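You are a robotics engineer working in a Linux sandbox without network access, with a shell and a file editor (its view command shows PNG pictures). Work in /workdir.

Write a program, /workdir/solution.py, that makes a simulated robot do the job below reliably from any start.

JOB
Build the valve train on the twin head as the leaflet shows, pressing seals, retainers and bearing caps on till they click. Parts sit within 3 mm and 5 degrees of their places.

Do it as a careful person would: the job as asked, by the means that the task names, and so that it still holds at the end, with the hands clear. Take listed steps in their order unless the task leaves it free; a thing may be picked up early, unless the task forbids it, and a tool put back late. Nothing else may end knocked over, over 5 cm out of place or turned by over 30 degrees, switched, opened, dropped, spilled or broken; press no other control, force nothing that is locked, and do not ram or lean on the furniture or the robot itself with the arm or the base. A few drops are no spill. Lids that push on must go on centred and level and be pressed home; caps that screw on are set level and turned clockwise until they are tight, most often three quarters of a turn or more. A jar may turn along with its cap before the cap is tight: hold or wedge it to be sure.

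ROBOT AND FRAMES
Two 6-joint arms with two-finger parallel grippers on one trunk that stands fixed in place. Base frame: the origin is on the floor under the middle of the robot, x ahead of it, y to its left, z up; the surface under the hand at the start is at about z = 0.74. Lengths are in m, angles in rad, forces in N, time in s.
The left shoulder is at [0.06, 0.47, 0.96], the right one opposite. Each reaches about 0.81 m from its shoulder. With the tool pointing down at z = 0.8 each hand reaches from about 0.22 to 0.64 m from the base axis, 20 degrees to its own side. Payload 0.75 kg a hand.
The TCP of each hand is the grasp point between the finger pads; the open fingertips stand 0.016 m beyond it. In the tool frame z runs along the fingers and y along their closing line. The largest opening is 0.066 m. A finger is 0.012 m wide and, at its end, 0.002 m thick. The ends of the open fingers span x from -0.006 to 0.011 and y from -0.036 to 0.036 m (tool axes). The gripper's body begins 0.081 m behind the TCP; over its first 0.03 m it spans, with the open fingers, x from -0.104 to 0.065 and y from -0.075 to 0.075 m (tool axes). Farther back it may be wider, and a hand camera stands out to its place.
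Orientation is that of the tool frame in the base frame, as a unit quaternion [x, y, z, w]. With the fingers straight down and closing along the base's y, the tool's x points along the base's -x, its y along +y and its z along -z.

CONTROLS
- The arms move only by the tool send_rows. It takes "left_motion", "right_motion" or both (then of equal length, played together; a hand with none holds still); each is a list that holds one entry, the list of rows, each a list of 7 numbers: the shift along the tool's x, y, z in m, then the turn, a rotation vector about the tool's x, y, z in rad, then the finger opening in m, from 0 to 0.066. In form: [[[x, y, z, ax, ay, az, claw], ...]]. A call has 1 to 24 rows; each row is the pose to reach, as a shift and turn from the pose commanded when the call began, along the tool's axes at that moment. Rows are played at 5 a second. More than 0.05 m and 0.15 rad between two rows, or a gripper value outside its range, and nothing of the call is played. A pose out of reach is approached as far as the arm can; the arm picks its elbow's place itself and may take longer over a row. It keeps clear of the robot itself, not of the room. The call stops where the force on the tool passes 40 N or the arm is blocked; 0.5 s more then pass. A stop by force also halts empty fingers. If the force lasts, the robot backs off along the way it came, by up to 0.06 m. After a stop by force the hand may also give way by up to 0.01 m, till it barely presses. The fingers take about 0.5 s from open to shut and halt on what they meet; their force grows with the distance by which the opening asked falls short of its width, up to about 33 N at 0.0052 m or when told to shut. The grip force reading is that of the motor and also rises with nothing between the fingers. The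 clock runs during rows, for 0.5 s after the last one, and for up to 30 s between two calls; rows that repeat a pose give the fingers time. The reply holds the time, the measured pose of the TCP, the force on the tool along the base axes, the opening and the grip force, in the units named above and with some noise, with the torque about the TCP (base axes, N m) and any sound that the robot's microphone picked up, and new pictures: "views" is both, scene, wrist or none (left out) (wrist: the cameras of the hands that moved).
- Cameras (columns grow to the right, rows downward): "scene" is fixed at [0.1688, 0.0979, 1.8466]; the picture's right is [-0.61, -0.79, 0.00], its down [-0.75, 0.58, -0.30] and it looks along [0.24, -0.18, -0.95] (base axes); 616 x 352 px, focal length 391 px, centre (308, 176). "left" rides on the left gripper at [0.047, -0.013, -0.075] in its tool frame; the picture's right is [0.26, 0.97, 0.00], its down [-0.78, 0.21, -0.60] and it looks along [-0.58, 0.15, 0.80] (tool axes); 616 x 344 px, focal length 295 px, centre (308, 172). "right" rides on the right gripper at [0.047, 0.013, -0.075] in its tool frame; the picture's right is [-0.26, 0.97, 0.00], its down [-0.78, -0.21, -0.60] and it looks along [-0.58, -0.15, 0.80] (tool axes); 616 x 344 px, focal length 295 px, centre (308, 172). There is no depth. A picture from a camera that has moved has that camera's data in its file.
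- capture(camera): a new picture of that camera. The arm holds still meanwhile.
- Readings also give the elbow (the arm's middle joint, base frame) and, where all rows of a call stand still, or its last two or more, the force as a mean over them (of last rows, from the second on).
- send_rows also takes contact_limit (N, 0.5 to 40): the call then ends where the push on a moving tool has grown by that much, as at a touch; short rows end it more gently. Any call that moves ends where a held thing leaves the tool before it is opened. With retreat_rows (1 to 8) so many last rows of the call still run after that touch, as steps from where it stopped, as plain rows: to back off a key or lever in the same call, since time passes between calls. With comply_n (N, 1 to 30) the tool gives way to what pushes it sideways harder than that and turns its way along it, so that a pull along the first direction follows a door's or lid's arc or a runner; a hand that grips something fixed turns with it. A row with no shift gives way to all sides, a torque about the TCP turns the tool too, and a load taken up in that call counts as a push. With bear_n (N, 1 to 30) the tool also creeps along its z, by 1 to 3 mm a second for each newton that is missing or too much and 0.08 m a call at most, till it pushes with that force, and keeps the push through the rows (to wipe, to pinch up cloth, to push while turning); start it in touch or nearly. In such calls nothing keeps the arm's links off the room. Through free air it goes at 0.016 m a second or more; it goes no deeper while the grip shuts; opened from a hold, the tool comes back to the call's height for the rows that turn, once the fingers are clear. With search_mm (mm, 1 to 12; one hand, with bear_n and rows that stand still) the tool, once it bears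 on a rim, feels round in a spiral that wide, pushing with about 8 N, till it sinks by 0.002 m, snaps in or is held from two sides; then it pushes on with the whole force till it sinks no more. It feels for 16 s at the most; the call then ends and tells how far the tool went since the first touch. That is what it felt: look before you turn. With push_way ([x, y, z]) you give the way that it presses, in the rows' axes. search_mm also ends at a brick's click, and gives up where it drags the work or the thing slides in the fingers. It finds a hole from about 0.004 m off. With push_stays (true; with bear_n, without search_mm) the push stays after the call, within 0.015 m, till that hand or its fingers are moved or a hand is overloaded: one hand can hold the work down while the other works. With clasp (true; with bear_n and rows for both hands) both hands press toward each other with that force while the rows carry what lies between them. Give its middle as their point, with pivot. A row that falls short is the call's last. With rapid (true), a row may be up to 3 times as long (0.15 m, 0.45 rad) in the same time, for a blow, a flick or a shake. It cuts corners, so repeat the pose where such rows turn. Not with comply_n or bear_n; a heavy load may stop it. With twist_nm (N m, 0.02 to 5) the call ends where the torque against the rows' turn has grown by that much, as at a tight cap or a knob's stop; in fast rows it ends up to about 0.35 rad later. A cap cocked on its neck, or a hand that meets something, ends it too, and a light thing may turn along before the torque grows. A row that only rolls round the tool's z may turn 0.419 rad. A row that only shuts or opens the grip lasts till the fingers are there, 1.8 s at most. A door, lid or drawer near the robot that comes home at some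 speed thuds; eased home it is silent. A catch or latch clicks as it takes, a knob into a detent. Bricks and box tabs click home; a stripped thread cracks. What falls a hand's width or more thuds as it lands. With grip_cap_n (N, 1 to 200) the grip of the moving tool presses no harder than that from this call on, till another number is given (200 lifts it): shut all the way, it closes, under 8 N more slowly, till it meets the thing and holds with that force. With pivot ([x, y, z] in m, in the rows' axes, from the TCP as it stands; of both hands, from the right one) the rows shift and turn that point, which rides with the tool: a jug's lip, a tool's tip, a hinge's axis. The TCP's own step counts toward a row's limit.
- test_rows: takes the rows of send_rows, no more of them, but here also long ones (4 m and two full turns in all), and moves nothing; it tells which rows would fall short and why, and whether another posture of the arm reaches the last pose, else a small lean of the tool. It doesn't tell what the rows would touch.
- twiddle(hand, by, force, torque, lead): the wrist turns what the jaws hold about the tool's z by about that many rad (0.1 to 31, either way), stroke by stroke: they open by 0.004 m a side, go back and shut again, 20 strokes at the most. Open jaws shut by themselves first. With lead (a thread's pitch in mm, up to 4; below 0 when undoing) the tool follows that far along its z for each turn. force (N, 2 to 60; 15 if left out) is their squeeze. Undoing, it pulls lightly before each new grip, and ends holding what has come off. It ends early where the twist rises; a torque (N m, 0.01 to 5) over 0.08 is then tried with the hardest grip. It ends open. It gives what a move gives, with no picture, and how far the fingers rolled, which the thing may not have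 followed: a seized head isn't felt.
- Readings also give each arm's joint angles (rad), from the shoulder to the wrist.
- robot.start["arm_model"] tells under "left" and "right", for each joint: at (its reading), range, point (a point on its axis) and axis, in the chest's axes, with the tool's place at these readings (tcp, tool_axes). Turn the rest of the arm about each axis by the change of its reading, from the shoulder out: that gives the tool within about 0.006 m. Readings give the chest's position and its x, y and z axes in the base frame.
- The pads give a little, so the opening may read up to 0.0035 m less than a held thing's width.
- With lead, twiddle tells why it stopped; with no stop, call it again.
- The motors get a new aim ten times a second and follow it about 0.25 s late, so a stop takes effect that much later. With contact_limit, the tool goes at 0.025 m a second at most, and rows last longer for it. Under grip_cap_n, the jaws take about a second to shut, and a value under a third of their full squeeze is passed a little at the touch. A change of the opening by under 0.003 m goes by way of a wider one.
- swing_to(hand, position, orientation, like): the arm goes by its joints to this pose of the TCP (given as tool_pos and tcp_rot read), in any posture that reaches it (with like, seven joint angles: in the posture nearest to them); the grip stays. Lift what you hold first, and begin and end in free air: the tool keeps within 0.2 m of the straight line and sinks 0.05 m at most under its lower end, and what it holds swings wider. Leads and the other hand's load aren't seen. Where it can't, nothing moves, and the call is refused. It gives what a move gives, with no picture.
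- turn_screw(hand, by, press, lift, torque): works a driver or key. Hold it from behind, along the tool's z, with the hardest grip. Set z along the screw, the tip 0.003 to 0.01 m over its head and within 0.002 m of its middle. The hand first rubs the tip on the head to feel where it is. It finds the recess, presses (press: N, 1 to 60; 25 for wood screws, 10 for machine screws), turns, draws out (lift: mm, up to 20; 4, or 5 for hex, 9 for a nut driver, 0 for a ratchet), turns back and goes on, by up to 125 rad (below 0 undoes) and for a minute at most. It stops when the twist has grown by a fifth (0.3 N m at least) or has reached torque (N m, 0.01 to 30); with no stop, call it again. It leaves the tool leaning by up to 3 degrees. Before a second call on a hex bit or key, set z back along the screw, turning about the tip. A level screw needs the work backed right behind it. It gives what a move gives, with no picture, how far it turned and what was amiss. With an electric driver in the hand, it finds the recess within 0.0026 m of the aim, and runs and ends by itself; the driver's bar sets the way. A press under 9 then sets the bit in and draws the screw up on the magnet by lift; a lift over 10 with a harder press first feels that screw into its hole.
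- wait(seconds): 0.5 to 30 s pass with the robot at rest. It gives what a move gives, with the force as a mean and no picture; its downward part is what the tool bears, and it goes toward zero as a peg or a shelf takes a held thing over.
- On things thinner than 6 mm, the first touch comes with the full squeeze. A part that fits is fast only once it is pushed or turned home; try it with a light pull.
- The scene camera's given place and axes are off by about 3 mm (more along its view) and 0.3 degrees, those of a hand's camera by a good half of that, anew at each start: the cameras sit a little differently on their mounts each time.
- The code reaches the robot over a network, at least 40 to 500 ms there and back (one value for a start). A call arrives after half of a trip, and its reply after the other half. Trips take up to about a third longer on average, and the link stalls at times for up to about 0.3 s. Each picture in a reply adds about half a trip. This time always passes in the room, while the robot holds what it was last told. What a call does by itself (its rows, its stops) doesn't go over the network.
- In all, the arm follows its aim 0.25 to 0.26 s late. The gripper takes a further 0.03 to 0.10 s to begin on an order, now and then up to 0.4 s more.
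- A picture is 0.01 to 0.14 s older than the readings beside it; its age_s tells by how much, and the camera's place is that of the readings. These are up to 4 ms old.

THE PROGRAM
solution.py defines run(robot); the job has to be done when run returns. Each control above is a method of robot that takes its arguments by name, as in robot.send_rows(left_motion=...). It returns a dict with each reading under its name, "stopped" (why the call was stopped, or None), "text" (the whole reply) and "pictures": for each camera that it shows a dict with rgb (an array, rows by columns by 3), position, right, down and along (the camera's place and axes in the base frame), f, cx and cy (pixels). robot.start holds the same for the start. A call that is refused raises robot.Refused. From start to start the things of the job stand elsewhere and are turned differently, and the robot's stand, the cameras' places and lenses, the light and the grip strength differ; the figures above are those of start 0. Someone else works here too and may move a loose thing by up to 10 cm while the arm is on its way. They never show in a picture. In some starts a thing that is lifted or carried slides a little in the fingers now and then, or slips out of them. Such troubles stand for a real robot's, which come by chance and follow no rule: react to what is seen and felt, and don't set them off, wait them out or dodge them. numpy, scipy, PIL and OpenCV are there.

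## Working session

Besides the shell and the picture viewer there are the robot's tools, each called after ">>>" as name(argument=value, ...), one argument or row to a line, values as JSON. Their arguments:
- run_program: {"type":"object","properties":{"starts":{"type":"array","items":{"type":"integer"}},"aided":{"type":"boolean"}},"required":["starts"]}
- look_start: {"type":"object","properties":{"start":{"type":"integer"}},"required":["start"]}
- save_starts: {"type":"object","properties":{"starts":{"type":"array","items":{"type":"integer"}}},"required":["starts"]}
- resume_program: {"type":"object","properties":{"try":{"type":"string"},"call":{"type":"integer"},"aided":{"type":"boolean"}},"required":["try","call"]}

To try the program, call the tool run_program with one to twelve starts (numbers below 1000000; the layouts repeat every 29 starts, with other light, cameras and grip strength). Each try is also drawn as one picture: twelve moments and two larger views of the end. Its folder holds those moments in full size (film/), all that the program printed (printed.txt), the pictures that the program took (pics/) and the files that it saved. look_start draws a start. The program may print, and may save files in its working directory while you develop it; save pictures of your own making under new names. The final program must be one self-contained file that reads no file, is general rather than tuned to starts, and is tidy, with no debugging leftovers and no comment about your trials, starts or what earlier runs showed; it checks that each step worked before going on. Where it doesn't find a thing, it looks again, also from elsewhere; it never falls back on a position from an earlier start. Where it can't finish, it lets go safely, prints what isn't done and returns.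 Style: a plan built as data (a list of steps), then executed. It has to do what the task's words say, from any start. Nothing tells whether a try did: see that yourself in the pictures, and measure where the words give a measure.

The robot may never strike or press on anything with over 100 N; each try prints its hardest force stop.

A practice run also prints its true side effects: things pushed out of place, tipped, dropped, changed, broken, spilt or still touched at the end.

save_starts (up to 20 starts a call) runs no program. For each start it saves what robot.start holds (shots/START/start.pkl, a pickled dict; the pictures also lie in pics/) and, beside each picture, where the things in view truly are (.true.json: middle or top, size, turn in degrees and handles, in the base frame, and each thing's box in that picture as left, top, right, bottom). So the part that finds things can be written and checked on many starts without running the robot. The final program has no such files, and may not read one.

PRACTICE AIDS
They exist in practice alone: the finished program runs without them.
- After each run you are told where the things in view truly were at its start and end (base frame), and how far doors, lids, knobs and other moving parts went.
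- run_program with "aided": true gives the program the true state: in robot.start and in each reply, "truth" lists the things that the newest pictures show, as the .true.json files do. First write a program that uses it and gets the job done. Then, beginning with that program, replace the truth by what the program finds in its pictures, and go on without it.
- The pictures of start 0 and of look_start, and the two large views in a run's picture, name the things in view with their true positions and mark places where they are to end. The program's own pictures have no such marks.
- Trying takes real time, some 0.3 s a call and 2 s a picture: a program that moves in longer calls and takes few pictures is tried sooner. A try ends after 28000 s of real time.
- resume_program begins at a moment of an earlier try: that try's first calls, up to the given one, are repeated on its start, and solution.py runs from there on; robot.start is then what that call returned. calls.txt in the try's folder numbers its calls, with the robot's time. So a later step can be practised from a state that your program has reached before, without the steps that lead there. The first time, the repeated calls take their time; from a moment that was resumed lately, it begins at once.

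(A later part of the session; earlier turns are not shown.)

```bash
cd /workdir && cat src/e_space.py src/f_head.py src/g_world.py
```

```text
# ---------------------------------------------------------------- room for the hand, and ways to grip

PAD = np.array([3.5 * MM, 0, TIP - 4 * MM])


def finger_points():
    """Points on a finger's skin, y counted outward from its half of the opening."""
    points = []
    for back in (0, 3, 6, 10, 14, 19, 25, 32, 40, 50, 62, 74):
        far, near = -1.4 - 0.36 * back, 8.35 + 0.2 * back + min(max(back - 45, 0) * 0.6, 9)
        inner, outer = 0.1 * back, min(2 + 0.44 * back, 30)
        points += [(x, y, 16.3 - back) for x in np.linspace(far, near, 3 + back // 20) for y in (inner, outer)]
    return np.array(points)


FINGER = finger_points()
# The gripper's rail, its edges, the mount behind it and the wrist as balls: x, y, z and radius in the tool frame.
BODY = MM * np.array([(0, y, -96, 15) for y in range(-60, 61, 20)]
                     + [(x, y, -86, 5) for x in (-13, 13) for y in range(-70, 71, 14)]
                     + [(x, y, -100, 5) for x in (-13, 17) for y in (-70, 70)]
                     + [(-45, 0, -118, 20), (-86, 0, -116, 25), (0, 0, -135, 36), (0, 0, -185, 40)]
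                     + [(x, y, -103 + 0.45 * (x + 82), 6) for x in (-97, -68) for y in (-15, 15)])
CAMERA = {"left": MM * np.array([(53, -14, -84, 12), (33, -12, -87, 6)]),
          "right": MM * np.array([(53, 14, -84, 12), (33, 12, -87, 6)])}
NO_WAY = math.inf
UPRIGHT = 55 * DEG
HEADINGS = np.arange(16) * math.pi / 8


def both_fingers(gap):
    return np.vstack([on_finger(FINGER, side, gap) for side in (1, -1)]) * MM


def clearance(points, radii, bodies):
    """The least room between the bodies and each set of balls (sets, balls, 3)."""
    flat = points.reshape(-1, 3)
    room = np.full(len(flat), 0.06)
    radii = np.broadcast_to(radii, points.shape[:2]).ravel()
    for shape, pose in bodies:
        local, (low, high) = pose.inv(flat), shape.bounds
        near = np.maximum(low - local, local - high).max(1) < radii + 0.03
        if near.any():
            room[near] = np.minimum(room[near], shape.distance(local[near]) - radii[near])
    return room.reshape(points.shape[:2]).min(1)


def body_room(arm, tools, bodies):
    body = np.vstack([BODY, CAMERA[arm.hand]])
    balls = np.array([tool(body[:, :3]) for tool in tools])
    return np.minimum(clearance(balls, body[:, 3], bodies), (balls[..., 2] - body[:, 3]).min(1) - TABLE - 3 * MM)


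def finger_room(tools, gap, bodies):
    fingers = both_fingers(gap)
    points = np.array([tool(fingers) for tool in tools])
    return np.minimum(clearance(points, 0, bodies), 3 * (points[..., 2].min(1) - TABLE) + 10 * MM)


def crowding(room, least, ample):
    """A cost that is nothing with ample room and endless with less than the least."""
    return np.where(room < least, NO_WAY, 3 * np.clip((ample - room) / (ample - least), 0, 1) ** 2)


def strain(arm, tool):
    """How awkward a pose is for the arm."""
    q = arm.joints_for(tool)
    if (q < LOWEST).any() or (q > HIGHEST).any():
        return NO_WAY
    excess = np.array([(0.85 - q[2]) / 0.3, (0.6 - q[4]) / 0.3, (q[2] - 2.4) / 0.3, (q[4] - 1.85) / 0.25,
                       (abs(q[3]) - 1) / 0.8, (abs(q[5]) - 2.2) / 0.6])
    return (np.maximum(excess, 0) ** 2).sum() + 0.3 * abs(q[3]) + 0.15 * abs(q[5])


def reach_costs(arm, tools, gap, bodies, rise=0.05, cramped=False):
    """What it costs to have the tool at each pose, and to come down to it from so far above."""
    margin = -1 * MM if cramped else 1 * MM
    costs = np.array([strain(arm, tool) for tool in tools])
    usable = [i for i in np.flatnonzero(costs < NO_WAY) if strain(arm, tools[i].shifted(rise * EZ)) < NO_WAY]
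    result = np.full(len(tools), NO_WAY)
    if usable:
        chosen = [tools[i] for i in usable]
        result[usable] = (costs[usable] + crowding(finger_room(chosen, gap, bodies), margin, 7 * MM)
                          + crowding(body_room(arm, chosen, bodies), 2 * margin + 3 * MM, 20 * MM))
    return result


def lowest_tip(tool):
    """The lower of the fingertips' two corners, in the tool's frame."""
    return min(np.array([FAR_TIP, NEAR_TIP]) * MM, key=lambda corner: tool(corner)[2])


def over_table(tool, gap, floor=TABLE):
    """The tool's pose, raised as far as its fingertips need to clear the floor."""
    lowest = tool(lowest_tip(tool))[2] - abs(tool.r[2, 1]) * (gap / 2 + 2 * MM)
    return tool.shifted(max(floor + 1 * MM - lowest, 0) * EZ)


class Grip:
    """How a part is held: the fingers lean by tilt toward an azimuth of the part's frame.

    In a cramped place they open less, and may come at a slant to the side; the part lines up as they close.
    """

    def __init__(self, kind, azimuth, tilt, slant=0.0, cramped=False):
        self.azimuth, self.tilt, self.cramped = azimuth, wrap(tilt), cramped
        self.width = kind.width(azimuth)
        self.opening = min(self.width + (9 if cramped else 14) * MM, OPEN)
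        self.parting = min(self.width + 6 * MM, OPEN)
        tool = Pose(r=leaning(azimuth, tilt)) @ Pose(-PAD)
        upright = abs(self.tilt) < UPRIGHT
        self.tool = tool.shifted(kind.tips - tool(lowest_tip(tool))[2] * EZ if upright else kind.middle)
        slanted = self.tool.nudged(np.r_[0, 0, 0, about_z(azimuth) @ EX * slant], self.tool(PAD))
        self.approach = slanted.shifted(-abs(slant) * self.width / 4 * EZ * upright)

    def grasp(self, pose):
        """The tool's pose for taking a part that has this pose."""
        return over_table(pose @ self.approach, self.opening)


class Move:
    """One carry of a part by one arm, to a seat or (seat None) to a spot on the table."""

    def __init__(self, cost=NO_WAY, arm=None, part=None, grip=None, source=None, target=None, seat=None):
        self.cost, self.arm, self.part, self.grip = cost, arm, part, grip
        self.source, self.target, self.seat = source, target, seat


def by_cost(moves):
    return min(moves, key=lambda move: move.cost, default=Move())


def resting(kind, x, y, heading, lean=0.0, floor=TABLE):
    """The pose of a part with its middle over (x, y) that just touches the floor."""
    r = about_z(heading) @ about_y(lean)
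    half = kind.size / 2
    return Pose(np.array([x, y, floor + abs(r[2, 2]) * half[2] + abs(r[2, 0]) * half[0]]) - r @ kind.middle, r)


class Planner:
    """Chooses arms, grips and stops on the table for the world as it stands."""

    TILTS = np.array([-37, -25, -12, 4, 13, 22, 30, 37, 43, 48]) * DEG
    DETOUR = 9.0

    def __init__(self, arms, world):
        self.arms, self.world = arms, world
        self.known = {}

    def cheapest(self, arm, poses, grip, gap, bodies):
        """Of the poses of a part so gripped, the easiest for the arm. Shuns what has failed before."""
        if norm((poses[0].p - SHOULDERS[arm.hand])[:2]) > 0.80:
            return NO_WAY, None
        tools = [grip.grasp(pose) for pose in poses]
        costs = reach_costs(arm, tools, gap, bodies, cramped=grip.cramped)
        for failed in self.world.failed_grips:
            if norm(failed(PAD) - tools[0](PAD)) < 0.02:
                costs += [4 * math.exp(-(norm(tool.step_from(failed)[3:]) / (25 * DEG)) ** 2) for tool in tools]
        return costs.min(), poses[costs.argmin()]

    def grips(self, part, cramped):
        """The grips that suit the way a part lies, each with the poses of the part that it may start from."""
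        kind = part.kind
        spins = np.arange(72) * 5 * DEG if cramped and kind.round else kind.spins
        spun = [part.pose @ level(0, 0, 0, spin) for spin in spins]
        sides = (0,) if kind.round else [a * DEG for a in kind.widths if a < 180 or len(kind.spins) == 1]
        if part.lean < UPRIGHT:
            ways = [(side, tilt, spun) for side in sides for tilt in self.TILTS[not cramped:]]
        elif part.lean > 150 * DEG:
            ways = [(side, math.pi + tilt * DEG, spun) for side in sides for tilt in (-40, -32, 35, 45)]
        else:
            ways = []
            for pose, side in itertools.product([part.pose] + [part.pose @ END_FOR_END] * (kind is SPRING), (1, -1)):
                axis = pose.r[:, 2]
                lean = side * angle_between(axis, EZ)
                source = Pose(pose.p, about_z(math.atan2(side * axis[1], side * axis[0])) @ about_y(lean))
                ways += [(0, lean + tilt * DEG, [source]) for tilt in (-42, -35, -27, -12, 4, 18, 32, 40, 47)]
        slants = np.array([-20, -14, -7, 0, 7, 14, 20]) * DEG if cramped and not kind.large else [0]
        return [(Grip(kind, side, tilt, slant, cramped), poses) for side, tilt, poses in ways for slant in slants]

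    def pickups(self, part, original=None, cramped=False):
        bodies = self.world.obstacles(without=original or part)
        moves, aloft = [], Pose((0, 0, 2))
        for arm, (grip, poses) in itertools.product(self.arms, self.grips(part, cramped)):
            if body_room(arm, [aloft @ grip.tool], [(part.kind.shape, aloft)])[0] > 5 * MM:
                cost, source = self.cheapest(arm, poses, grip, grip.opening, bodies)
                if cost < NO_WAY:
                    moves.append(Move(cost + 4 * abs(grip.grasp(source).r[2, 1]), arm, part, grip, source))
        return moves

    def seating(self, pickup, seat):
        arm, grip, kind = pickup.arm, pickup.grip, pickup.part.kind
        if not 0 <= grip.tilt < UPRIGHT or grip.azimuth % math.pi:
            return Move()
        key = (arm, seat, grip.azimuth, grip.tilt)
            poses = [self.world.head @ seat @ level(0, 0, 0, spin) for spin in kind.spins]
            short = max(kind.floor + 2 * MM - kind.tips[2], 0) * EZ
            cost, pose = self.cheapest(arm, [pose.shifted(short) for pose in poses], grip, grip.parting,
                                       self.world.obstacles(without=pickup.part))
            self.known[key] = cost, pose and pose.shifted(-short)
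        cost, target = self.known[key]
        cost += pickup.cost + (grip.tilt / (22 * DEG)) ** 2
        return Move(cost, arm, pickup.part, grip, pickup.source, target, seat)

    def onward(self, part, original, seats):
        """What it would still cost to seat a part from where it is to be put down."""
        pickups = self.pickups(part, original)
        if part.lean < UPRIGHT:
            return by_cost(self.seating(pickup, seat) for pickup in pickups for seat in seats).cost
        return 20 + min((p.cost for p in pickups if abs(p.grip.tilt) < UPRIGHT), default=NO_WAY)

    @staticmethod
    def setdown(grip):
        """The lean at which a part so held can be let go, and the lean at which it then comes to rest."""
        rest = 0 if abs(grip.tilt) < 66 * DEG else math.copysign(math.pi / 2, grip.tilt)
        return grip.tilt - np.clip(grip.tilt - rest, -42 * DEG, 48 * DEG), rest

    def staging(self, part, seats):
        """The best carry to a free spot on the table from which the part is nearer to being seated."""
        kind, best = part.kind, Move()
        bodies = self.world.obstacles(without=part)
        pickups = self.pickups(part) or self.pickups(part, cramped=True)
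        pickups = sorted(pickups, key=lambda move: move.cost + 2 * min(abs(move.grip.tilt), 1.4) ** 2)[:5]
        spots, onward = self.world.free_spots(part), {}
        for pickup, (x, y, headings) in itertools.product(pickups, spots):
            lean, rest = self.setdown(pickup.grip)
            poses = [resting(kind, x, y, heading, lean) for heading in headings]
            tools = [over_table(pose @ pickup.grip.tool, 0) for pose in poses]
            costs = pickup.cost + reach_costs(pickup.arm, tools, pickup.grip.opening, bodies)
            costs += 20 * abs(lean - rest) + abs(pickup.grip.tilt - lean)
            for i in np.argsort(costs)[:1 if kind.round and not rest else 6]:
                if costs[i] + (20 if rest else 0) < best.cost:
                    key = (x, y, rest, headings[i] if rest or not kind.round else 0)
                    if key not in onward:
                        onward[key] = self.onward(Part(kind, resting(kind, x, y, key[3], rest)), part, seats) if seats else 0
                    if costs[i] + onward[key] < best.cost:
                        best = Move(costs[i] + onward[key], pickup.arm, part, pickup.grip, pickup.source, poses[i])
        return best

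    def clearing(self, parts):
        """A carry that takes the nearest neighbour of one of the parts out of the way."""
        def gap(other):
            return min(other.kind.shape.distance(other.pose.inv(part.middle[None]))[0] for part in parts)

        neighbours = sorted((other for other in self.world.parts if other not in parts and gap(other) < 0.1), key=gap)
        moves = (self.staging(other, []) for other in neighbours)
        return next((move for move in moves if move.cost < NO_WAY), Move())

    def rescue(self, kind):
        """A carry that fetches a part from where it would be walled in once the seats of this kind are filled."""
        world, later = self.world, World()
        later.head, later.fixtures = world.head, world.fixtures
        later.seated = world.seated + [(kind, seat) for seat in world.free_seats(kind)]
        for part in world.parts:
            if HEAD.distance(world.head.inv(part.middle[None]))[0] < 0.1 and not Planner(self.arms, later).pickups(part):
                seats = world.free_seats(part.kind)
                move = self.easiest([part], seats) if part.kind is kind else self.staging(part, seats)
                if move.cost < NO_WAY:
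                    return move
        return Move()

    def easiest(self, parts, seats):
        """Shares the parts out over the seats, and returns the easiest carry that this calls for."""
        table = [[by_cost(self.seating(pickup, seat) for pickup in pickups) for seat in seats]
                 for pickups in map(self.pickups, parts)]
        costs = np.array([[min(move.cost, self.DETOUR) - 3 * part.score for move in row] for part, row in zip(parts, table)])
        for i, j in sorted(zip(*linear_sum_assignment(costs)), key=lambda pair: costs[pair]):
            move = table[i][j]
            if move.cost >= self.DETOUR:
                staged = self.staging(parts[i], [seats[j]])
                move = staged if staged.cost + 3 < move.cost else move
            if move.cost < NO_WAY:
                return move
        return Move()

    def next_move(self, kind):
        parts, seats = self.world.loose(kind), self.world.free_seats(kind)
        for way in (lambda: self.rescue(kind), lambda: self.easiest(parts, seats), lambda: self.clearing(parts)):
            move = way()
            if move.cost < NO_WAY:
                return move
        return None


# ---------------------------------------------------------------- finding the head, and how the arms err

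def blobs(mask, least, most):
    count, labels, stats, centres = cv2.connectedComponentsWithStats(mask.astype(np.uint8))
    return [(centres[i], stats[i, 4]) for i in range(1, count) if least <= stats[i, 4] <= most]


def find_head(view):
    """Fits the head to a picture, starting from each pair of brass valve guides in it."""
    yellow = (view.painted(brass, 0) > 0.4) & (view.covered == 0)
    height, pitch = 70 * MM, (STEMS[1] - STEMS[0]) * MM
    guides = [view.at_height(centre, TABLE + height) for centre, _ in blobs(yellow, 3, 500)]
    guides = [guide for guide in guides if 0.25 < guide[0] < 0.68 and abs(guide[1]) < 0.45]
    best, tried = Fit(Pose()), []
    for a, b in itertools.permutations(guides, 2):
        stretch = norm(b - a) / pitch
        if abs(stretch - 1) > 0.18 or b[1] > a[1] - pitch / 2:
            continue
        for offset in (-pitch, 0, pitch):
            middle = (a + b) / 2 + unit(b - a) * offset
            if all(norm(middle - other) > 15 * MM for other in tried):
                tried.append(middle)
                middle = view.pose.p + (middle - view.pose.p) / stretch
                guess = Pose(middle - height * EZ, about_z(math.atan2(b[1] - a[1], b[0] - a[0])))
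                fit = fit_edges([view], [(HEAD, Pose())], guess, spread(15, 4), (10, 7, 5, 3, 2))
                best = max(best, fit, key=lambda f: f.share)
    return best


class Sighting:
    """The head's pose in the tool's frame, as fitted at one posture."""

    def __init__(self, view, fit):
        self.arm, self.q = view.arm, view.q
        self.head = (view.pose @ view.arm.mount.inv).inv @ fit.pose
        self.pivot = Pose((0, 0, 80 * MM))
        shift = np.eye(6)
        shift[:3, 3:] = -np.cross(np.eye(3), fit.pose.r @ self.pivot.p)
        doubt = 4 * shift @ np.linalg.inv(fit.weight + spread(30, 8)) @ shift.T + np.linalg.inv(spread(0.5, 0.2))
        self.scale = np.linalg.cholesky(np.linalg.inv(doubt)).T

    def miss(self, errors, head):
        seen = true_pose(self.arm.hand, self.q, errors) @ self.head
        return self.scale @ (seen @ self.pivot).step_from(head @ self.pivot)


def calibrate(arms, sightings):
    """Sets the arms' errors so that all sightings agree on one level head, and returns that head."""
    count = len(ERROR_SPREAD)

    def unpack(x):
        head = level(x[0] * MM, x[1] * MM, TABLE, x[2] * DEG)
        return head, {arm: x[3 + i * count:][:count] * ERROR_SPREAD for i, arm in enumerate(arms)}

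    def misses(x):
        head, errors = unpack(x)
        return np.array([s.miss(errors[s.arm], head) for s in sightings])

    seen = [s.arm.pose_at(s.q) @ s.head for s in sightings]
    seen = np.array([(*head.p[:2] / MM, head.yaw / DEG) for head in seen])
    x = np.concatenate([np.median(seen, 0)] + [arm.errors / ERROR_SPREAD for arm in arms])
    trust = np.full((len(sightings), 1), 0.3)
    for _ in range(5):
        x = least_squares(lambda x: np.r_[(trust * misses(x)).ravel(), x[3:]], x, method="lm", max_nfev=150).x
        trust = (1 + (misses(x) ** 2).sum(1, keepdims=True) / 25) ** -0.5
    head, errors = unpack(x)
    for arm in arms:
        arm.errors = errors[arm]
    return head


def labelled(head, views):
    """The head, turned round if the yellow label shows at its other end."""
    label = np.array([(x, y, 12) for x in range(63, 110, 5) for y in (-55, -52, -49)]) * MM

    def yellowness(pose):
        spots = [(view, view.project(pose(label))) for view in views if view.shows(pose(label)).all()]
        return max((view.sample(pixels, brass, 0).mean() for view, pixels in spots), default=0)

    return max([head, head @ level(0, 0, 0, math.pi)], key=yellowness)


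# ---------------------------------------------------------------- what is known of the table

def leaflet_shape():
    shape = Shape()
    for z in range(0, 270, 45):
        shape.box(0.3 * z, 200, -420, 420, z, z + 45)
    return shape


def stand_shape():
    shape = Shape()
    shape.box(-200, 176, -700, 700, 0, 100)
    return shape


# Room that the hands keep out of: where the leaflet stands, and the robot's own stand.
KEEP_OUT = [(leaflet_shape(), level(0.70, -0.2, TABLE)), (stand_shape(), level(0, 0, TABLE))]


class World:
    def __init__(self):
        self.head = None
        self.fixtures = []
        self.parts = []
        self.seated = []
        self.dropped = set()
        self.phantoms = []
        self.failed_grips = []

    def loose(self, kind):
        return [part for part in self.parts if part.kind is kind]

    def free_seats(self, kind):
        return [seat for seat in kind.seats if (kind, seat) not in self.seated]

    def seat_under(self, part):
        """The free seat in which a part lies, if it does."""
        for seat in self.free_seats(part.kind) if part.kind in self.dropped else ():
            off = part.like(self.head @ seat).step_from(self.head @ seat)
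            if norm(off[:3]) < 4 * MM and norm(off[3:]) < 5 * DEG:
                return seat
        return None

    def book_seated(self, part, seat):
        self.parts.remove(part)
        self.seated.append((part.kind, seat))

    def assembly(self):
        """The head and what has been seated on it, in the head's frame."""
        return [(HEAD, Pose())] + [(kind.shape, seat) for kind, seat in self.seated]

    def fixed(self):
        return self.fixtures + [(shape, self.head @ seat) for shape, seat in self.assembly()]

    def bodies(self, without=None):
        return self.fixed() + [(part.kind.shape, part.pose) for part in self.parts if part is not without]

    def obstacles(self, without=None):
        return KEEP_OUT + self.bodies(without)

    def floor(self, x, y):
        """The height on which something would come to lie at these places."""
        height = np.full(np.shape(x), TABLE)
        for shape, pose in self.fixed():
            c, s = pose.r[:2, 0]
            u, v = c * (x - pose.p[0]) + s * (y - pose.p[1]), c * (y - pose.p[1]) - s * (x - pose.p[0])
            for low, high in shape.boxes:
                inside = (u > low[0]) & (u < high[0]) & (v > low[1]) & (v < high[1])
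                height = np.where(inside, np.maximum(height, pose.p[2] + high[2]), height)
        return height

    def free_spots(self, part):
        """Some spots spread over the mat where the part has room, each with the headings that fit."""
        kind, bodies = part.kind, self.obstacles(without=part)
        grid = np.array([(x, y) for x in np.arange(0.25, 0.6, 0.015) for y in np.arange(-0.45, 0.46, 0.015)])
        along = np.linspace(-1, 1, 9) * max(kind.size[0] - kind.size[1], 0) / 2
        radius = max(kind.size[1], kind.size[2] * kind.round) / 2
        room = []
        for heading in HEADINGS[:8] if along.any() else HEADINGS[:1]:
            spine = grid[:, None] + along[:, None] * (math.cos(heading), math.sin(heading))
            points = np.concatenate([spine, np.full(spine.shape[:2] + (1,), TABLE + 3 * MM)], 2)
            room.append(np.minimum(clearance(points, radius, bodies), spine[..., 0].min(1) - radius - 0.21))
        room = np.resize(room, (len(HEADINGS), len(grid))).T
        worth = np.minimum(room.max(1), 0.03) - 0.02 * abs(grid[:, 1])
        worth[(room.max(1) < 12 * MM) | (np.linalg.norm(grid - part.middle[:2], axis=1) < 0.04 * (part.lean < 55 * DEG))] = -1
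        spots = []
        while len(spots) < 9 and worth.max() > -1:
            i = worth.argmax()
            spots.append((*grid[i], HEADINGS[room[i] >= 12 * MM]))
            worth[np.linalg.norm(grid - grid[i], axis=1) < 0.09] = -1
        return spots
```

```bash
cd /workdir && cat src/h_find.py src/i_place.py
```

```text
# ---------------------------------------------------------------- finding loose things

WHOLE_TABLE = ((0.16, -0.68), (0.76, 0.68))
OWN_COLOURS = (rubber, coil, black)


class Overview:
    """Views laid together as seen from above: a thing's colour, and the run of edges, at the height of its rim."""

    def __init__(self, looks, views, world, area, highest):
        self.looks, self.cell = looks, 2.4 * MM if looks.large else 1.4 * MM
        x, y = np.meshgrid(*(np.arange(low, high, self.cell) for low, high in zip(*area)), indexing="ij")
        floor = world.floor(x, y)
        self.free = floor <= highest
        self.points = np.dstack([x, y, np.where(self.free, floor, TABLE) + looks.rim + (looks is CAMSHAFT) * 23 * MM])
        sums = np.zeros(x.shape + (4,), np.float32)
        for view in views:
            coarse = self.points[2::5, 2::5]
            seen = view.shows(coarse, 0) & (np.linalg.norm(coarse - view.pose.p, axis=2) < 0.5)
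            seen[seen] = ~hidden(coarse[seen], view.pose.p, [(HEAD, world.head)], -2 * MM)
            if seen.sum() > 3:
                window = tuple(slice(5 * index.min(), 5 * index.max() + 5) for index in np.nonzero(seen))
                mask = np.pad(seen, (0, 1)).repeat(5, 0).repeat(5, 1)[:len(x), :x.shape[1]]
                sums[window] += self.evidence(view, self.points[window], mask[window])
        sums /= sums[..., 3:] + 0.01
        self.colour, self.edges = sums[..., 0], cv2.GaussianBlur(sums[..., 1:3], (0, 0), 1.0)

    def evidence(self, view, points, mask):
        """Weighted layers: colour, the two parts of the edges' doubled angle, and the weight itself."""
        pixels, distance = view.project(points), np.linalg.norm(points - view.pose.p, axis=2)
        scale = view.f / np.median(distance[mask])
        image = view.sample(pixels, self.looks.edges, scale).reshape(mask.shape + (-1,))
        gy, gx = (cv2.Scharr(image, cv2.CV_32F, dx, 1 - dx).reshape(image.shape) / 32 for dx in (1, 0))
        strength = (gx * gx + gy * gy).mean(2) + 9
        layers = [view.sample(pixels, self.looks.colour, scale), (gx * gx - gy * gy).mean(2) / strength,
                  (2 * gx * gy).mean(2) / strength, np.ones(mask.shape)]
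        return np.dstack(layers) * (mask * view.open_at(pixels) * (0.3 / distance) ** 4)[..., None]

    def outline_match(self, heading):
        """How well the edges follow the thing's rim if it stands at each cell."""
        points, tangents = self.looks.shape.outline(9 * EZ)
        keep = (abs(points[:, 2] - self.looks.rim) < 1.5 * MM + (self.looks is CAMSHAFT) * 6 * MM) & (abs(tangents[:, 2]) < 0.7)
        cells = np.rint(points[keep] @ about_z(heading).T / self.cell).astype(int)[:, :2]
        doubled = 2 * (np.arctan2(tangents[keep, 1], tangents[keep, 0]) + heading)
        half, match = abs(cells).max(), 0
        for layer, part in enumerate((np.cos(doubled), np.sin(doubled))):
            kernel = np.zeros((2 * half + 1,) * 2, np.float32)
            np.add.at(kernel, tuple((cells + half).T), -part / len(cells))
            match = match + cv2.filter2D(self.edges[..., layer], -1, kernel, borderType=cv2.BORDER_CONSTANT)
        return match

    def colour_match(self, heading):
        """How well the colour has the thing's pattern if it stands at each cell."""
        reach = self.looks.size[:2] / 2 + abs(self.looks.middle[:2]) + 6 * MM
        steps = np.arange(-int(norm(reach) / self.cell), int(norm(reach) / self.cell) + 1) * self.cell
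        points = np.dstack(np.meshgrid(steps, steps, -0.03, indexing="ij")) @ about_z(heading)
        near = (abs(points[..., :2]) < reach).all(2)
        own, other = (shape.front(points[near], 9 * EZ) for shape in self.looks.skin)
        kernel = np.zeros(near.shape, np.float32)
        kernel[near] = np.where(own > other, 1 / (own > other).sum(), -1 / (own <= other).sum())
        return cv2.filter2D(self.colour, -1, kernel, borderType=cv2.BORDER_CONSTANT)

    def peaks(self, response, least, count):
        response, found = response * self.free, []
        while len(found) < count and response.max() > least:
            i, j = np.unravel_index(response.argmax(), response.shape)
            found.append((i, j))
            cv2.circle(response, (int(j), int(i)), int(min(0.7 * self.looks.size[1], 0.03) / self.cell), -1, -1)
        return found

    def seeds(self, count):
        """The likeliest places of the thing, each with its heading."""
        looks = self.looks
        if looks.round:
            blur = looks.size[0] / 4 / self.cell
            colour = cv2.GaussianBlur(self.colour, (0, 0), blur)
            rims = [] if looks is SPRING else self.peaks(self.outline_match(0) * (0.15 + ramp(colour, 0, 0.4)), 0.1, count)
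            spots = self.peaks(colour - cv2.GaussianBlur(self.colour, (0, 0), 2.5 * blur), 0.07, count)
            return [(self.points[a], 0) for a in rims + [a for a in spots if all(math.dist(a, b) > 1.3 * blur for b in rims)]]
        best, headings = np.zeros(self.colour.shape), np.zeros(self.colour.shape)
        for heading in np.arange(0, 2 * math.pi / len(looks.spins), 3.5 * self.cell / looks.size.max()):
            match = self.outline_match(heading) + self.colour_match(heading)
            headings[match > best] = heading
            best = np.maximum(best, match)
        return [(self.points[cell], headings[cell]) for cell in self.peaks(best, 0.25, count)]


def corners_of(looks, steps=2):
    return np.array(list(itertools.product(*np.linspace(*looks.shape.bounds, steps).T)))


def likeness(looks, view, pose):
    """How well the view has the thing's colour where the pose puts it, and the shift that would suit better."""
    middle = pose(looks.middle)
    scale, outline = view.scale(middle), view.project(pose(corners_of(looks)))
    low, high = np.clip([outline.min(0) - 2 * MM * scale, outline.max(0) + 2 * MM * scale], 0, view.rgb.shape[1::-1])
    pixels = np.dstack(np.meshgrid(*np.linspace(low, high, 60 if looks.large else 26).T))
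    seen = view.sample(pixels, looks.colour, scale)
    shown = view.open_at(pixels)
    pixels, seen = pixels[shown], seen[shown]
    behind = pose.inv(view.pose.p + view.ray(pixels) * (view.f / scale + norm(looks.size)))
    own, other = (shape.front(behind, pose.inv(view.pose.p)) for shape in looks.skin)
    expected = own > other
    if expected.sum() < 4 or seen.sum() < 1:
        return 0.0, np.zeros(3)
    stray = seen[~expected].sum() if looks.colour in OWN_COLOURS else 0
    shift = np.diff(view.at_height([pixels[expected].mean(0), seen @ pixels / seen.sum()], middle[2]), axis=0)[0]
    return seen[expected].sum() / (expected.sum() + stray), shift


def fit_thing(looks, views, guess, prior, reaches, blockers=(), anchor=None, pivot=None):
    """Fits a thing's edges, turning it about its middle or another point of its own."""
    pivot = Pose(looks.middle if pivot is None else pivot)
    fit = fit_edges(views, [(looks.shape, pivot.inv)], guess @ pivot, prior, reaches, blockers, (anchor or guess) @ pivot,
                    looks.edges)
    fit.pose = fit.pose @ pivot.inv
    return fit


def reaches_for(view, pose, distance):
    """Ever narrower searches (px) for edges that may be so far off."""
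    first = np.clip(distance * view.scale(pose.p), 2, 14)
    return np.rint(np.geomspace(first, 2, 2 + int(first > 5) + int(first > 9))).astype(int)


def merit(view, looks, pose, blockers):
    """How much of a thing a view shows, and how finely."""
    points = pose(looks.middle + 0.8 * (corners_of(looks, 3) - looks.middle))
    shown = view.shows(points, 3)
    shown[shown] = ~hidden(points[shown], view.pose.p, blockers, -3 * MM)
    return shown.mean() ** 3 / norm(pose.p - view.pose.p) if shown.mean() > 0.45 else 0


def postures(looks, world, spot, heading):
    """Ways in which a thing may rest near a spot: its pose, how far (degrees) it may be tilted further, how usual it is."""
    x, y = spot[:2]
    floor = float(world.floor(x, y))
    if looks is CAMSHAFT:
        return [(Pose((x, y, TABLE + z * MM), about_z(heading + flip) @ about_y(lean * DEG)), 1, 1)
                for z, lean in ((30, 0), (16, -3)) for flip in (0, math.pi)]
    ways = [(resting(looks, x, y, heading, 0, floor), 0.7, 1)]
    if looks.large:
        return ways
    floors = world.floor(x + 0.65 * looks.size[0] * np.cos(HEADINGS), y + 0.65 * looks.size[0] * np.sin(HEADINGS))
    if np.ptp(floors) > 3 * MM and looks.round:
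        downhill = np.angle(np.exp(1j * HEADINGS[floors < floors.mean()]).sum())
        leans = (18, 36, 65, -65) if looks is SPRING else (18, 36)
        ways += [(resting(looks, x, y, downhill, lean * DEG, floors.min()), 6, 0.95) for lean in leans]
    usual = 1 if looks in (SEAL, SPRING) else 0.9 if looks in world.dropped else 0.6
    headings = HEADINGS[:8] if looks is SPRING else HEADINGS[::2] if looks.round else (heading, heading + math.pi)
    ways += [(resting(looks, x, y, way, math.pi / 2, floor), 3, usual) for way in headings if usual > 0.6]
    return ways + [(resting(looks, x, y, heading, math.pi, floor), 0.7, usual)] * (looks is not SPRING)


def try_posture(looks, views, pose, play, blockers):
    """Fits a posture to each view by itself, the best view last. Returns how well it fits, and the pose."""
    score = total = 0
    for view, weight in views[::-1]:
        fitted = pose
        for _ in range(2 * (looks.round and looks.colour in OWN_COLOURS)):
            fitted = fitted.shifted(np.clip(likeness(looks, view, fitted)[1], -5 * MM, 5 * MM))
        prior = spread(4, play, 3 if looks.large else 12, 0.8 + play / 5)
        fit = fit_thing(looks, [view], fitted, prior, reaches_for(view, pose, max(looks.size) ** 0.5 / 45), blockers)
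        score += weight * fit.share * likeness(looks, view, fit.pose)[0] ** 0.5 * min(fit.count / 12, 1)
        total += weight
    return score / total, fit.pose


def likeliest(parts):
    return max(parts, key=lambda part: part.score)


def identify(looks, views, world, ways, without=None):
    """The thing in the likeliest of some postures at one spot, with a score from 0 to 1."""
    first = ways[0][0]
    spot = first(looks.middle)
    blockers = [body for body in world.bodies(without) if body[0].distance(body[1].inv(spot[None]))[0] < 0.08]
    views = sorted(((view, merit(view, looks, first, blockers)) for view in views), key=lambda pair: -pair[1])
    views = [pair for pair in views[:2] if pair[1] > 0.4 * views[0][1]]
    if not views:
        return Part(looks, first, 0)
    tried = []
    for pose, play, usual in ways:
        score, pose = try_posture(looks, views, pose, play, blockers)
        tried.append(Part(looks, pose, score * usual))
        if tried[0].score > 0.8:
            break
    best = likeliest(tried)
    if looks.round and 0.2 < best.score < 0.8:
        score, pose = try_posture(looks, views, best.pose, 12, blockers)
        best = likeliest([best, Part(looks, pose, score * 0.8 * ways[tried.index(best)][2])])
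    best.score *= 0.6 ** sum(kind is looks and norm(place - best.middle) < 0.012 for kind, place in world.phantoms)
    if looks is SPRING and best.lean > math.pi / 2:
        best.pose = best.pose @ END_FOR_END
    return best


def collides(part, bodies):
    """Whether a part would stand in one of the bodies."""
    core = part.pose(part.kind.middle + 0.45 * (corners_of(part.kind, 3) - part.kind.middle))
    return any((shape.distance(pose.inv(core)) < -1.5 * MM).mean() > 0.15 for shape, pose in bodies)


def find(looks, views, world, count, area=WHOLE_TABLE, without=None):
    """Up to so many things of one kind that the views show and the world doesn't know, the likeliest first."""
    fallen = looks in world.dropped
    seeds = Overview(looks, views, world, area, TABLE + (0.2 if fallen else 8 * MM)).seeds(2 * count + 4)
    spots = [postures(looks, world, *seed) for seed in seeds]
    spots += [[(world.head @ seat, 2, 1)] for seat in (world.free_seats(looks) if fallen else ())]
    found, bodies = [], world.bodies(without)
    for part in sorted((identify(looks, views, world, ways, without) for ways in spots), key=lambda part: -part.score):
        others = [(looks.shape, other.pose) for other in found]
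        if part.score > 0.15 and not collides(part, others + bodies * (world.seat_under(part) is None)):
            found.append(part)
    return found[:count]


# ---------------------------------------------------------------- getting about, and looking

# Places of the left tool (x, y, z, azimuth, tilt) from which its camera covers its half of the table.
SURVEY = ((0.50, 0.30, 0.95, -15, -25), (0.50, 0.40, 0.95, 30, -12), (0.45, 0.55, 0.95, -105, -25),
          (0.58, 0.45, 1.00, -90, -33), (0.25, 0.55, 0.95, -105, -25), (0.25, 0.45, 1.00, -75, -37),
          (0.25, 0.25, 1.00, -105, -25), (0.40, 0.25, 0.98, -75, 0), (0.50, 0.20, 0.98, -90, 0),
          (0.45, 0.20, 0.98, -120, -12), (0.50, 0.20, 0.98, -135, -12))
# How those places change from one survey to the next.
VARIANTS = ((0, 0, 0, 0, 0), (-0.02, 0.03, 0, 20, 6), (0, 0.02, 0, -20, 6), (-0.03, 0.05, 0.02, 35, 12))
PARKED = (0.40, 0.52, 1.0, 8, 0)
# Above everything that lies loose.
HEADROOM = TABLE + 65 * MM
# The kinds in the order in which they are looked for: the large and the coloured ones first.
SOUGHT = (HOUSING, CAMSHAFT, SPRING, SEAL, RETAINER, CAP, TAPPET)
SURE = 0.35


class Mishap(Exception):
    """Something did not go as planned."""


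def mirrored(arm, x, y, z, azimuth, tilt):
    side = 1 if arm.hand == "left" else -1
    return Pose((x, side * y, z), leaning(side * azimuth * DEG, tilt * DEG))


def lifted(arm, q, height):
    """The posture q with the shoulder raised till the tool is at least that high."""
    q = q.copy()
    for _ in range(3):
        pose = arm.pose_at(q)
        out = norm((pose.p - WRIST * pose.r[:, 2] - SHOULDERS[arm.hand])[:2])
        rise = np.clip((height - pose.p[2]) / max(out, 0.2), 0, 0.4)
        q[1] -= rise
        q[4] = min(q[4] + rise * math.cos(q[3]), HIGHEST[4])
    return q


def within_limits(arm, pose):
    return np.clip(arm.joints_for(pose), LOWEST, HIGHEST)


class Workplace:
    """The arms, and what they know of the table."""

    def __init__(self, robot):
        self.arms = [Arm(robot, hand) for hand in HANDS]
        self.world = World()
        self.surveys = 0

    def travel(self, arm, goal, load=None, without=None, look=False):
        """Goes to the goal by the lowest way that clears everything. load: points of what is held."""
        arm.anchor()
        bodies, end = self.world.obstacles(without), within_limits(arm, goal)
        points = both_fingers(max(arm.claw, arm.gap))[::3]
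        points = points if load is None else np.vstack([points, load])
        for height in np.r_[0, np.arange(0.84, 1.07, 0.035)]:
            corners = [arm.q, lifted(arm, arm.q, height), lifted(arm, end, height), end]
            path = [q for a, b in zip(corners, corners[1:]) if norm(b - a) > 1e-3 for q in arm.sweep(a, b)] or [end]
            fine = [arm.q] + [a + (b - a) * s for a, b in zip([arm.q] + path, path) for s in (0.34, 0.67, 1)]
            tools = [arm.pose_at(q) for q in fine]
            moved = np.array([tool(points) for tool in tools])
            room = np.minimum(np.minimum(clearance(moved, 0, bodies), body_room(arm, tools, bodies)),
                              moved[..., 2].min(1) - HEADROOM + 22 * MM)
            away = [np.linalg.norm(moved[:, 0, :2] - moved[i, 0, :2], axis=1) for i in (0, -1)]
            needed = np.minimum(np.minimum(room[0] + away[0] / 4, room[-1] + away[1] / 4) - 3 * MM, 22 * MM)
            if (room >= needed).all():
                break
        note("travel", arm.hand, height, len(path), (room - needed).min() / MM)
        if arm.run(path, rest=int(look), look=look):
            raise Mishap("the arm was stopped on its way")

    def park(self, but=None):
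        for arm in self.arms:
            if arm is not but and norm(arm.pose.p - mirrored(arm, *PARKED).p) > 0.05:
                self.travel(arm, mirrored(arm, *PARKED))

    def both_to(self, place, look=False):
        for arm in self.arms:
            arm.anchor()
        paths = {arm: arm.sweep(arm.q, within_limits(arm, mirrored(arm, *place))) for arm in self.arms}
        play_together({arm: arm.aims_for(path) for arm, path in paths.items()}, 1, look)

    def survey(self):
        """Both hands look over the whole table, each time from other places."""
        if self.world.head:
            self.park()
        views = []
        for place in np.add(SURVEY, VARIANTS[self.surveys % len(VARIANTS)]):
            self.both_to(place, look=True)
            views += [arm.look() for arm in self.arms]
        self.both_to(PARKED)
        self.surveys += 1
        return views

    def get_bearings(self):
        """Finds the head, learns from it how the arms err, and finds all that lies about."""
        world, views, sightings = self.world, [], []
        while min(sum(s.arm is arm for s in sightings) for arm in self.arms) < 2:
            if self.surveys == len(VARIANTS):
                raise Mishap("the head is not to be seen")
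            for view in self.survey():
                views.append(view)
                fit = find_head(view)
                sightings += [Sighting(view, fit)] if fit.share > 0.5 and fit.count > 150 else []
        head = calibrate(self.arms, sightings)
        for view in views:
            view.pose = view.arm.pose_at(view.q) @ view.arm.mount
        world.head = labelled(head, views)
        note("head", len(sightings), world.head.p / MM, world.head.yaw / DEG)
        world.fixtures += [(BOARD.shape, level(*b.pose.p[:2], TABLE, b.pose.yaw)) for b in find(BOARD, views, world, 1)]
        self.take_stock(views)
        cradled = [part for part in world.loose(CAMSHAFT) if part.pose.p[2] > TABLE + 23 * MM]
        for rest in cradled or find(REST, views, world, 1):
            world.fixtures.append((REST.shape, level(*rest.pose.p[:2], TABLE, rest.pose.yaw)))

    def take_stock(self, views):
        """Finds anew all parts that are not yet seated."""
        world = self.world
        world.parts = []
        for kind in SOUGHT:
            count = len(world.free_seats(kind))
            world.parts += find(kind, views, world, count) if count else []
            note("stock", kind.name, *[brief(part) for part in world.loose(kind)])

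    def look_around(self, spot):
        """Close views of a spot, one after the other, from sides that differ as much as they can."""
        bodies, options = self.world.obstacles(), []
        for arm, tilt in itertools.product(self.arms, (-25, -5, 15)):
            sight = arm.mount((0, 0, 0.24))
            tools = [Pose(spot - r @ sight, r) for r in (leaning(heading, tilt * DEG) for heading in HEADINGS)]
            tools = [over_table(tool, OPEN, HEADROOM) for tool in tools]
            costs = reach_costs(arm, tools, OPEN, bodies, 0) + crowding(finger_room(tools, OPEN, bodies), 15 * MM, 30 * MM)
            costs += [0.03 * tilt + 5 * hidden(spot[None], tool(arm.mount.p), bodies, -15 * MM)[0] for tool in tools]
            options += [(cost, arm, tool) for cost, tool in zip(costs, tools) if cost < NO_WAY]
        used = []
        for _ in range(3 if options else 0):
            _, arm, tool = min(options, key=lambda o: o[0] + sum(3 * math.cos(o[2].yaw - yaw) for yaw in used))
            used.append(tool.yaw)
            self.park(but=arm)
            self.travel(arm, tool, look=True)
            yield arm.look()

    def spot(self, part, views, reach):
        """The part as the views show it, where it was or within reach of there."""
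        seen = identify(part.kind, views, self.world, [(part.pose, 0.7 + 5 * (part.lean > 4 * DEG), 0.95)], part)
        area = part.middle[:2] + np.outer((-1, 1), (1, 1)) * (reach + part.kind.size.max() / 2)
        seen = likeliest([seen] + find(part.kind, views, self.world, 1, area, part))
        note("spot", brief(part), "->", brief(seen))
        mark(views[-1], part.kind, seen.pose)
        return seen

    def seek(self, part):
        """Looks from several sides for a part that is not where it was, and forgets it if it doesn't show."""
        views = []
        for view in self.look_around(part.middle):
            views.append(view)
            seen = self.spot(part, views, 0.13)
            if seen.score > (0.55 if len(views) == 1 else SURE):
                part.pose, part.score = seen.pose, seen.score
                return
        self.world.phantoms.append((part.kind, part.middle))
        self.world.parts.remove(part)
```

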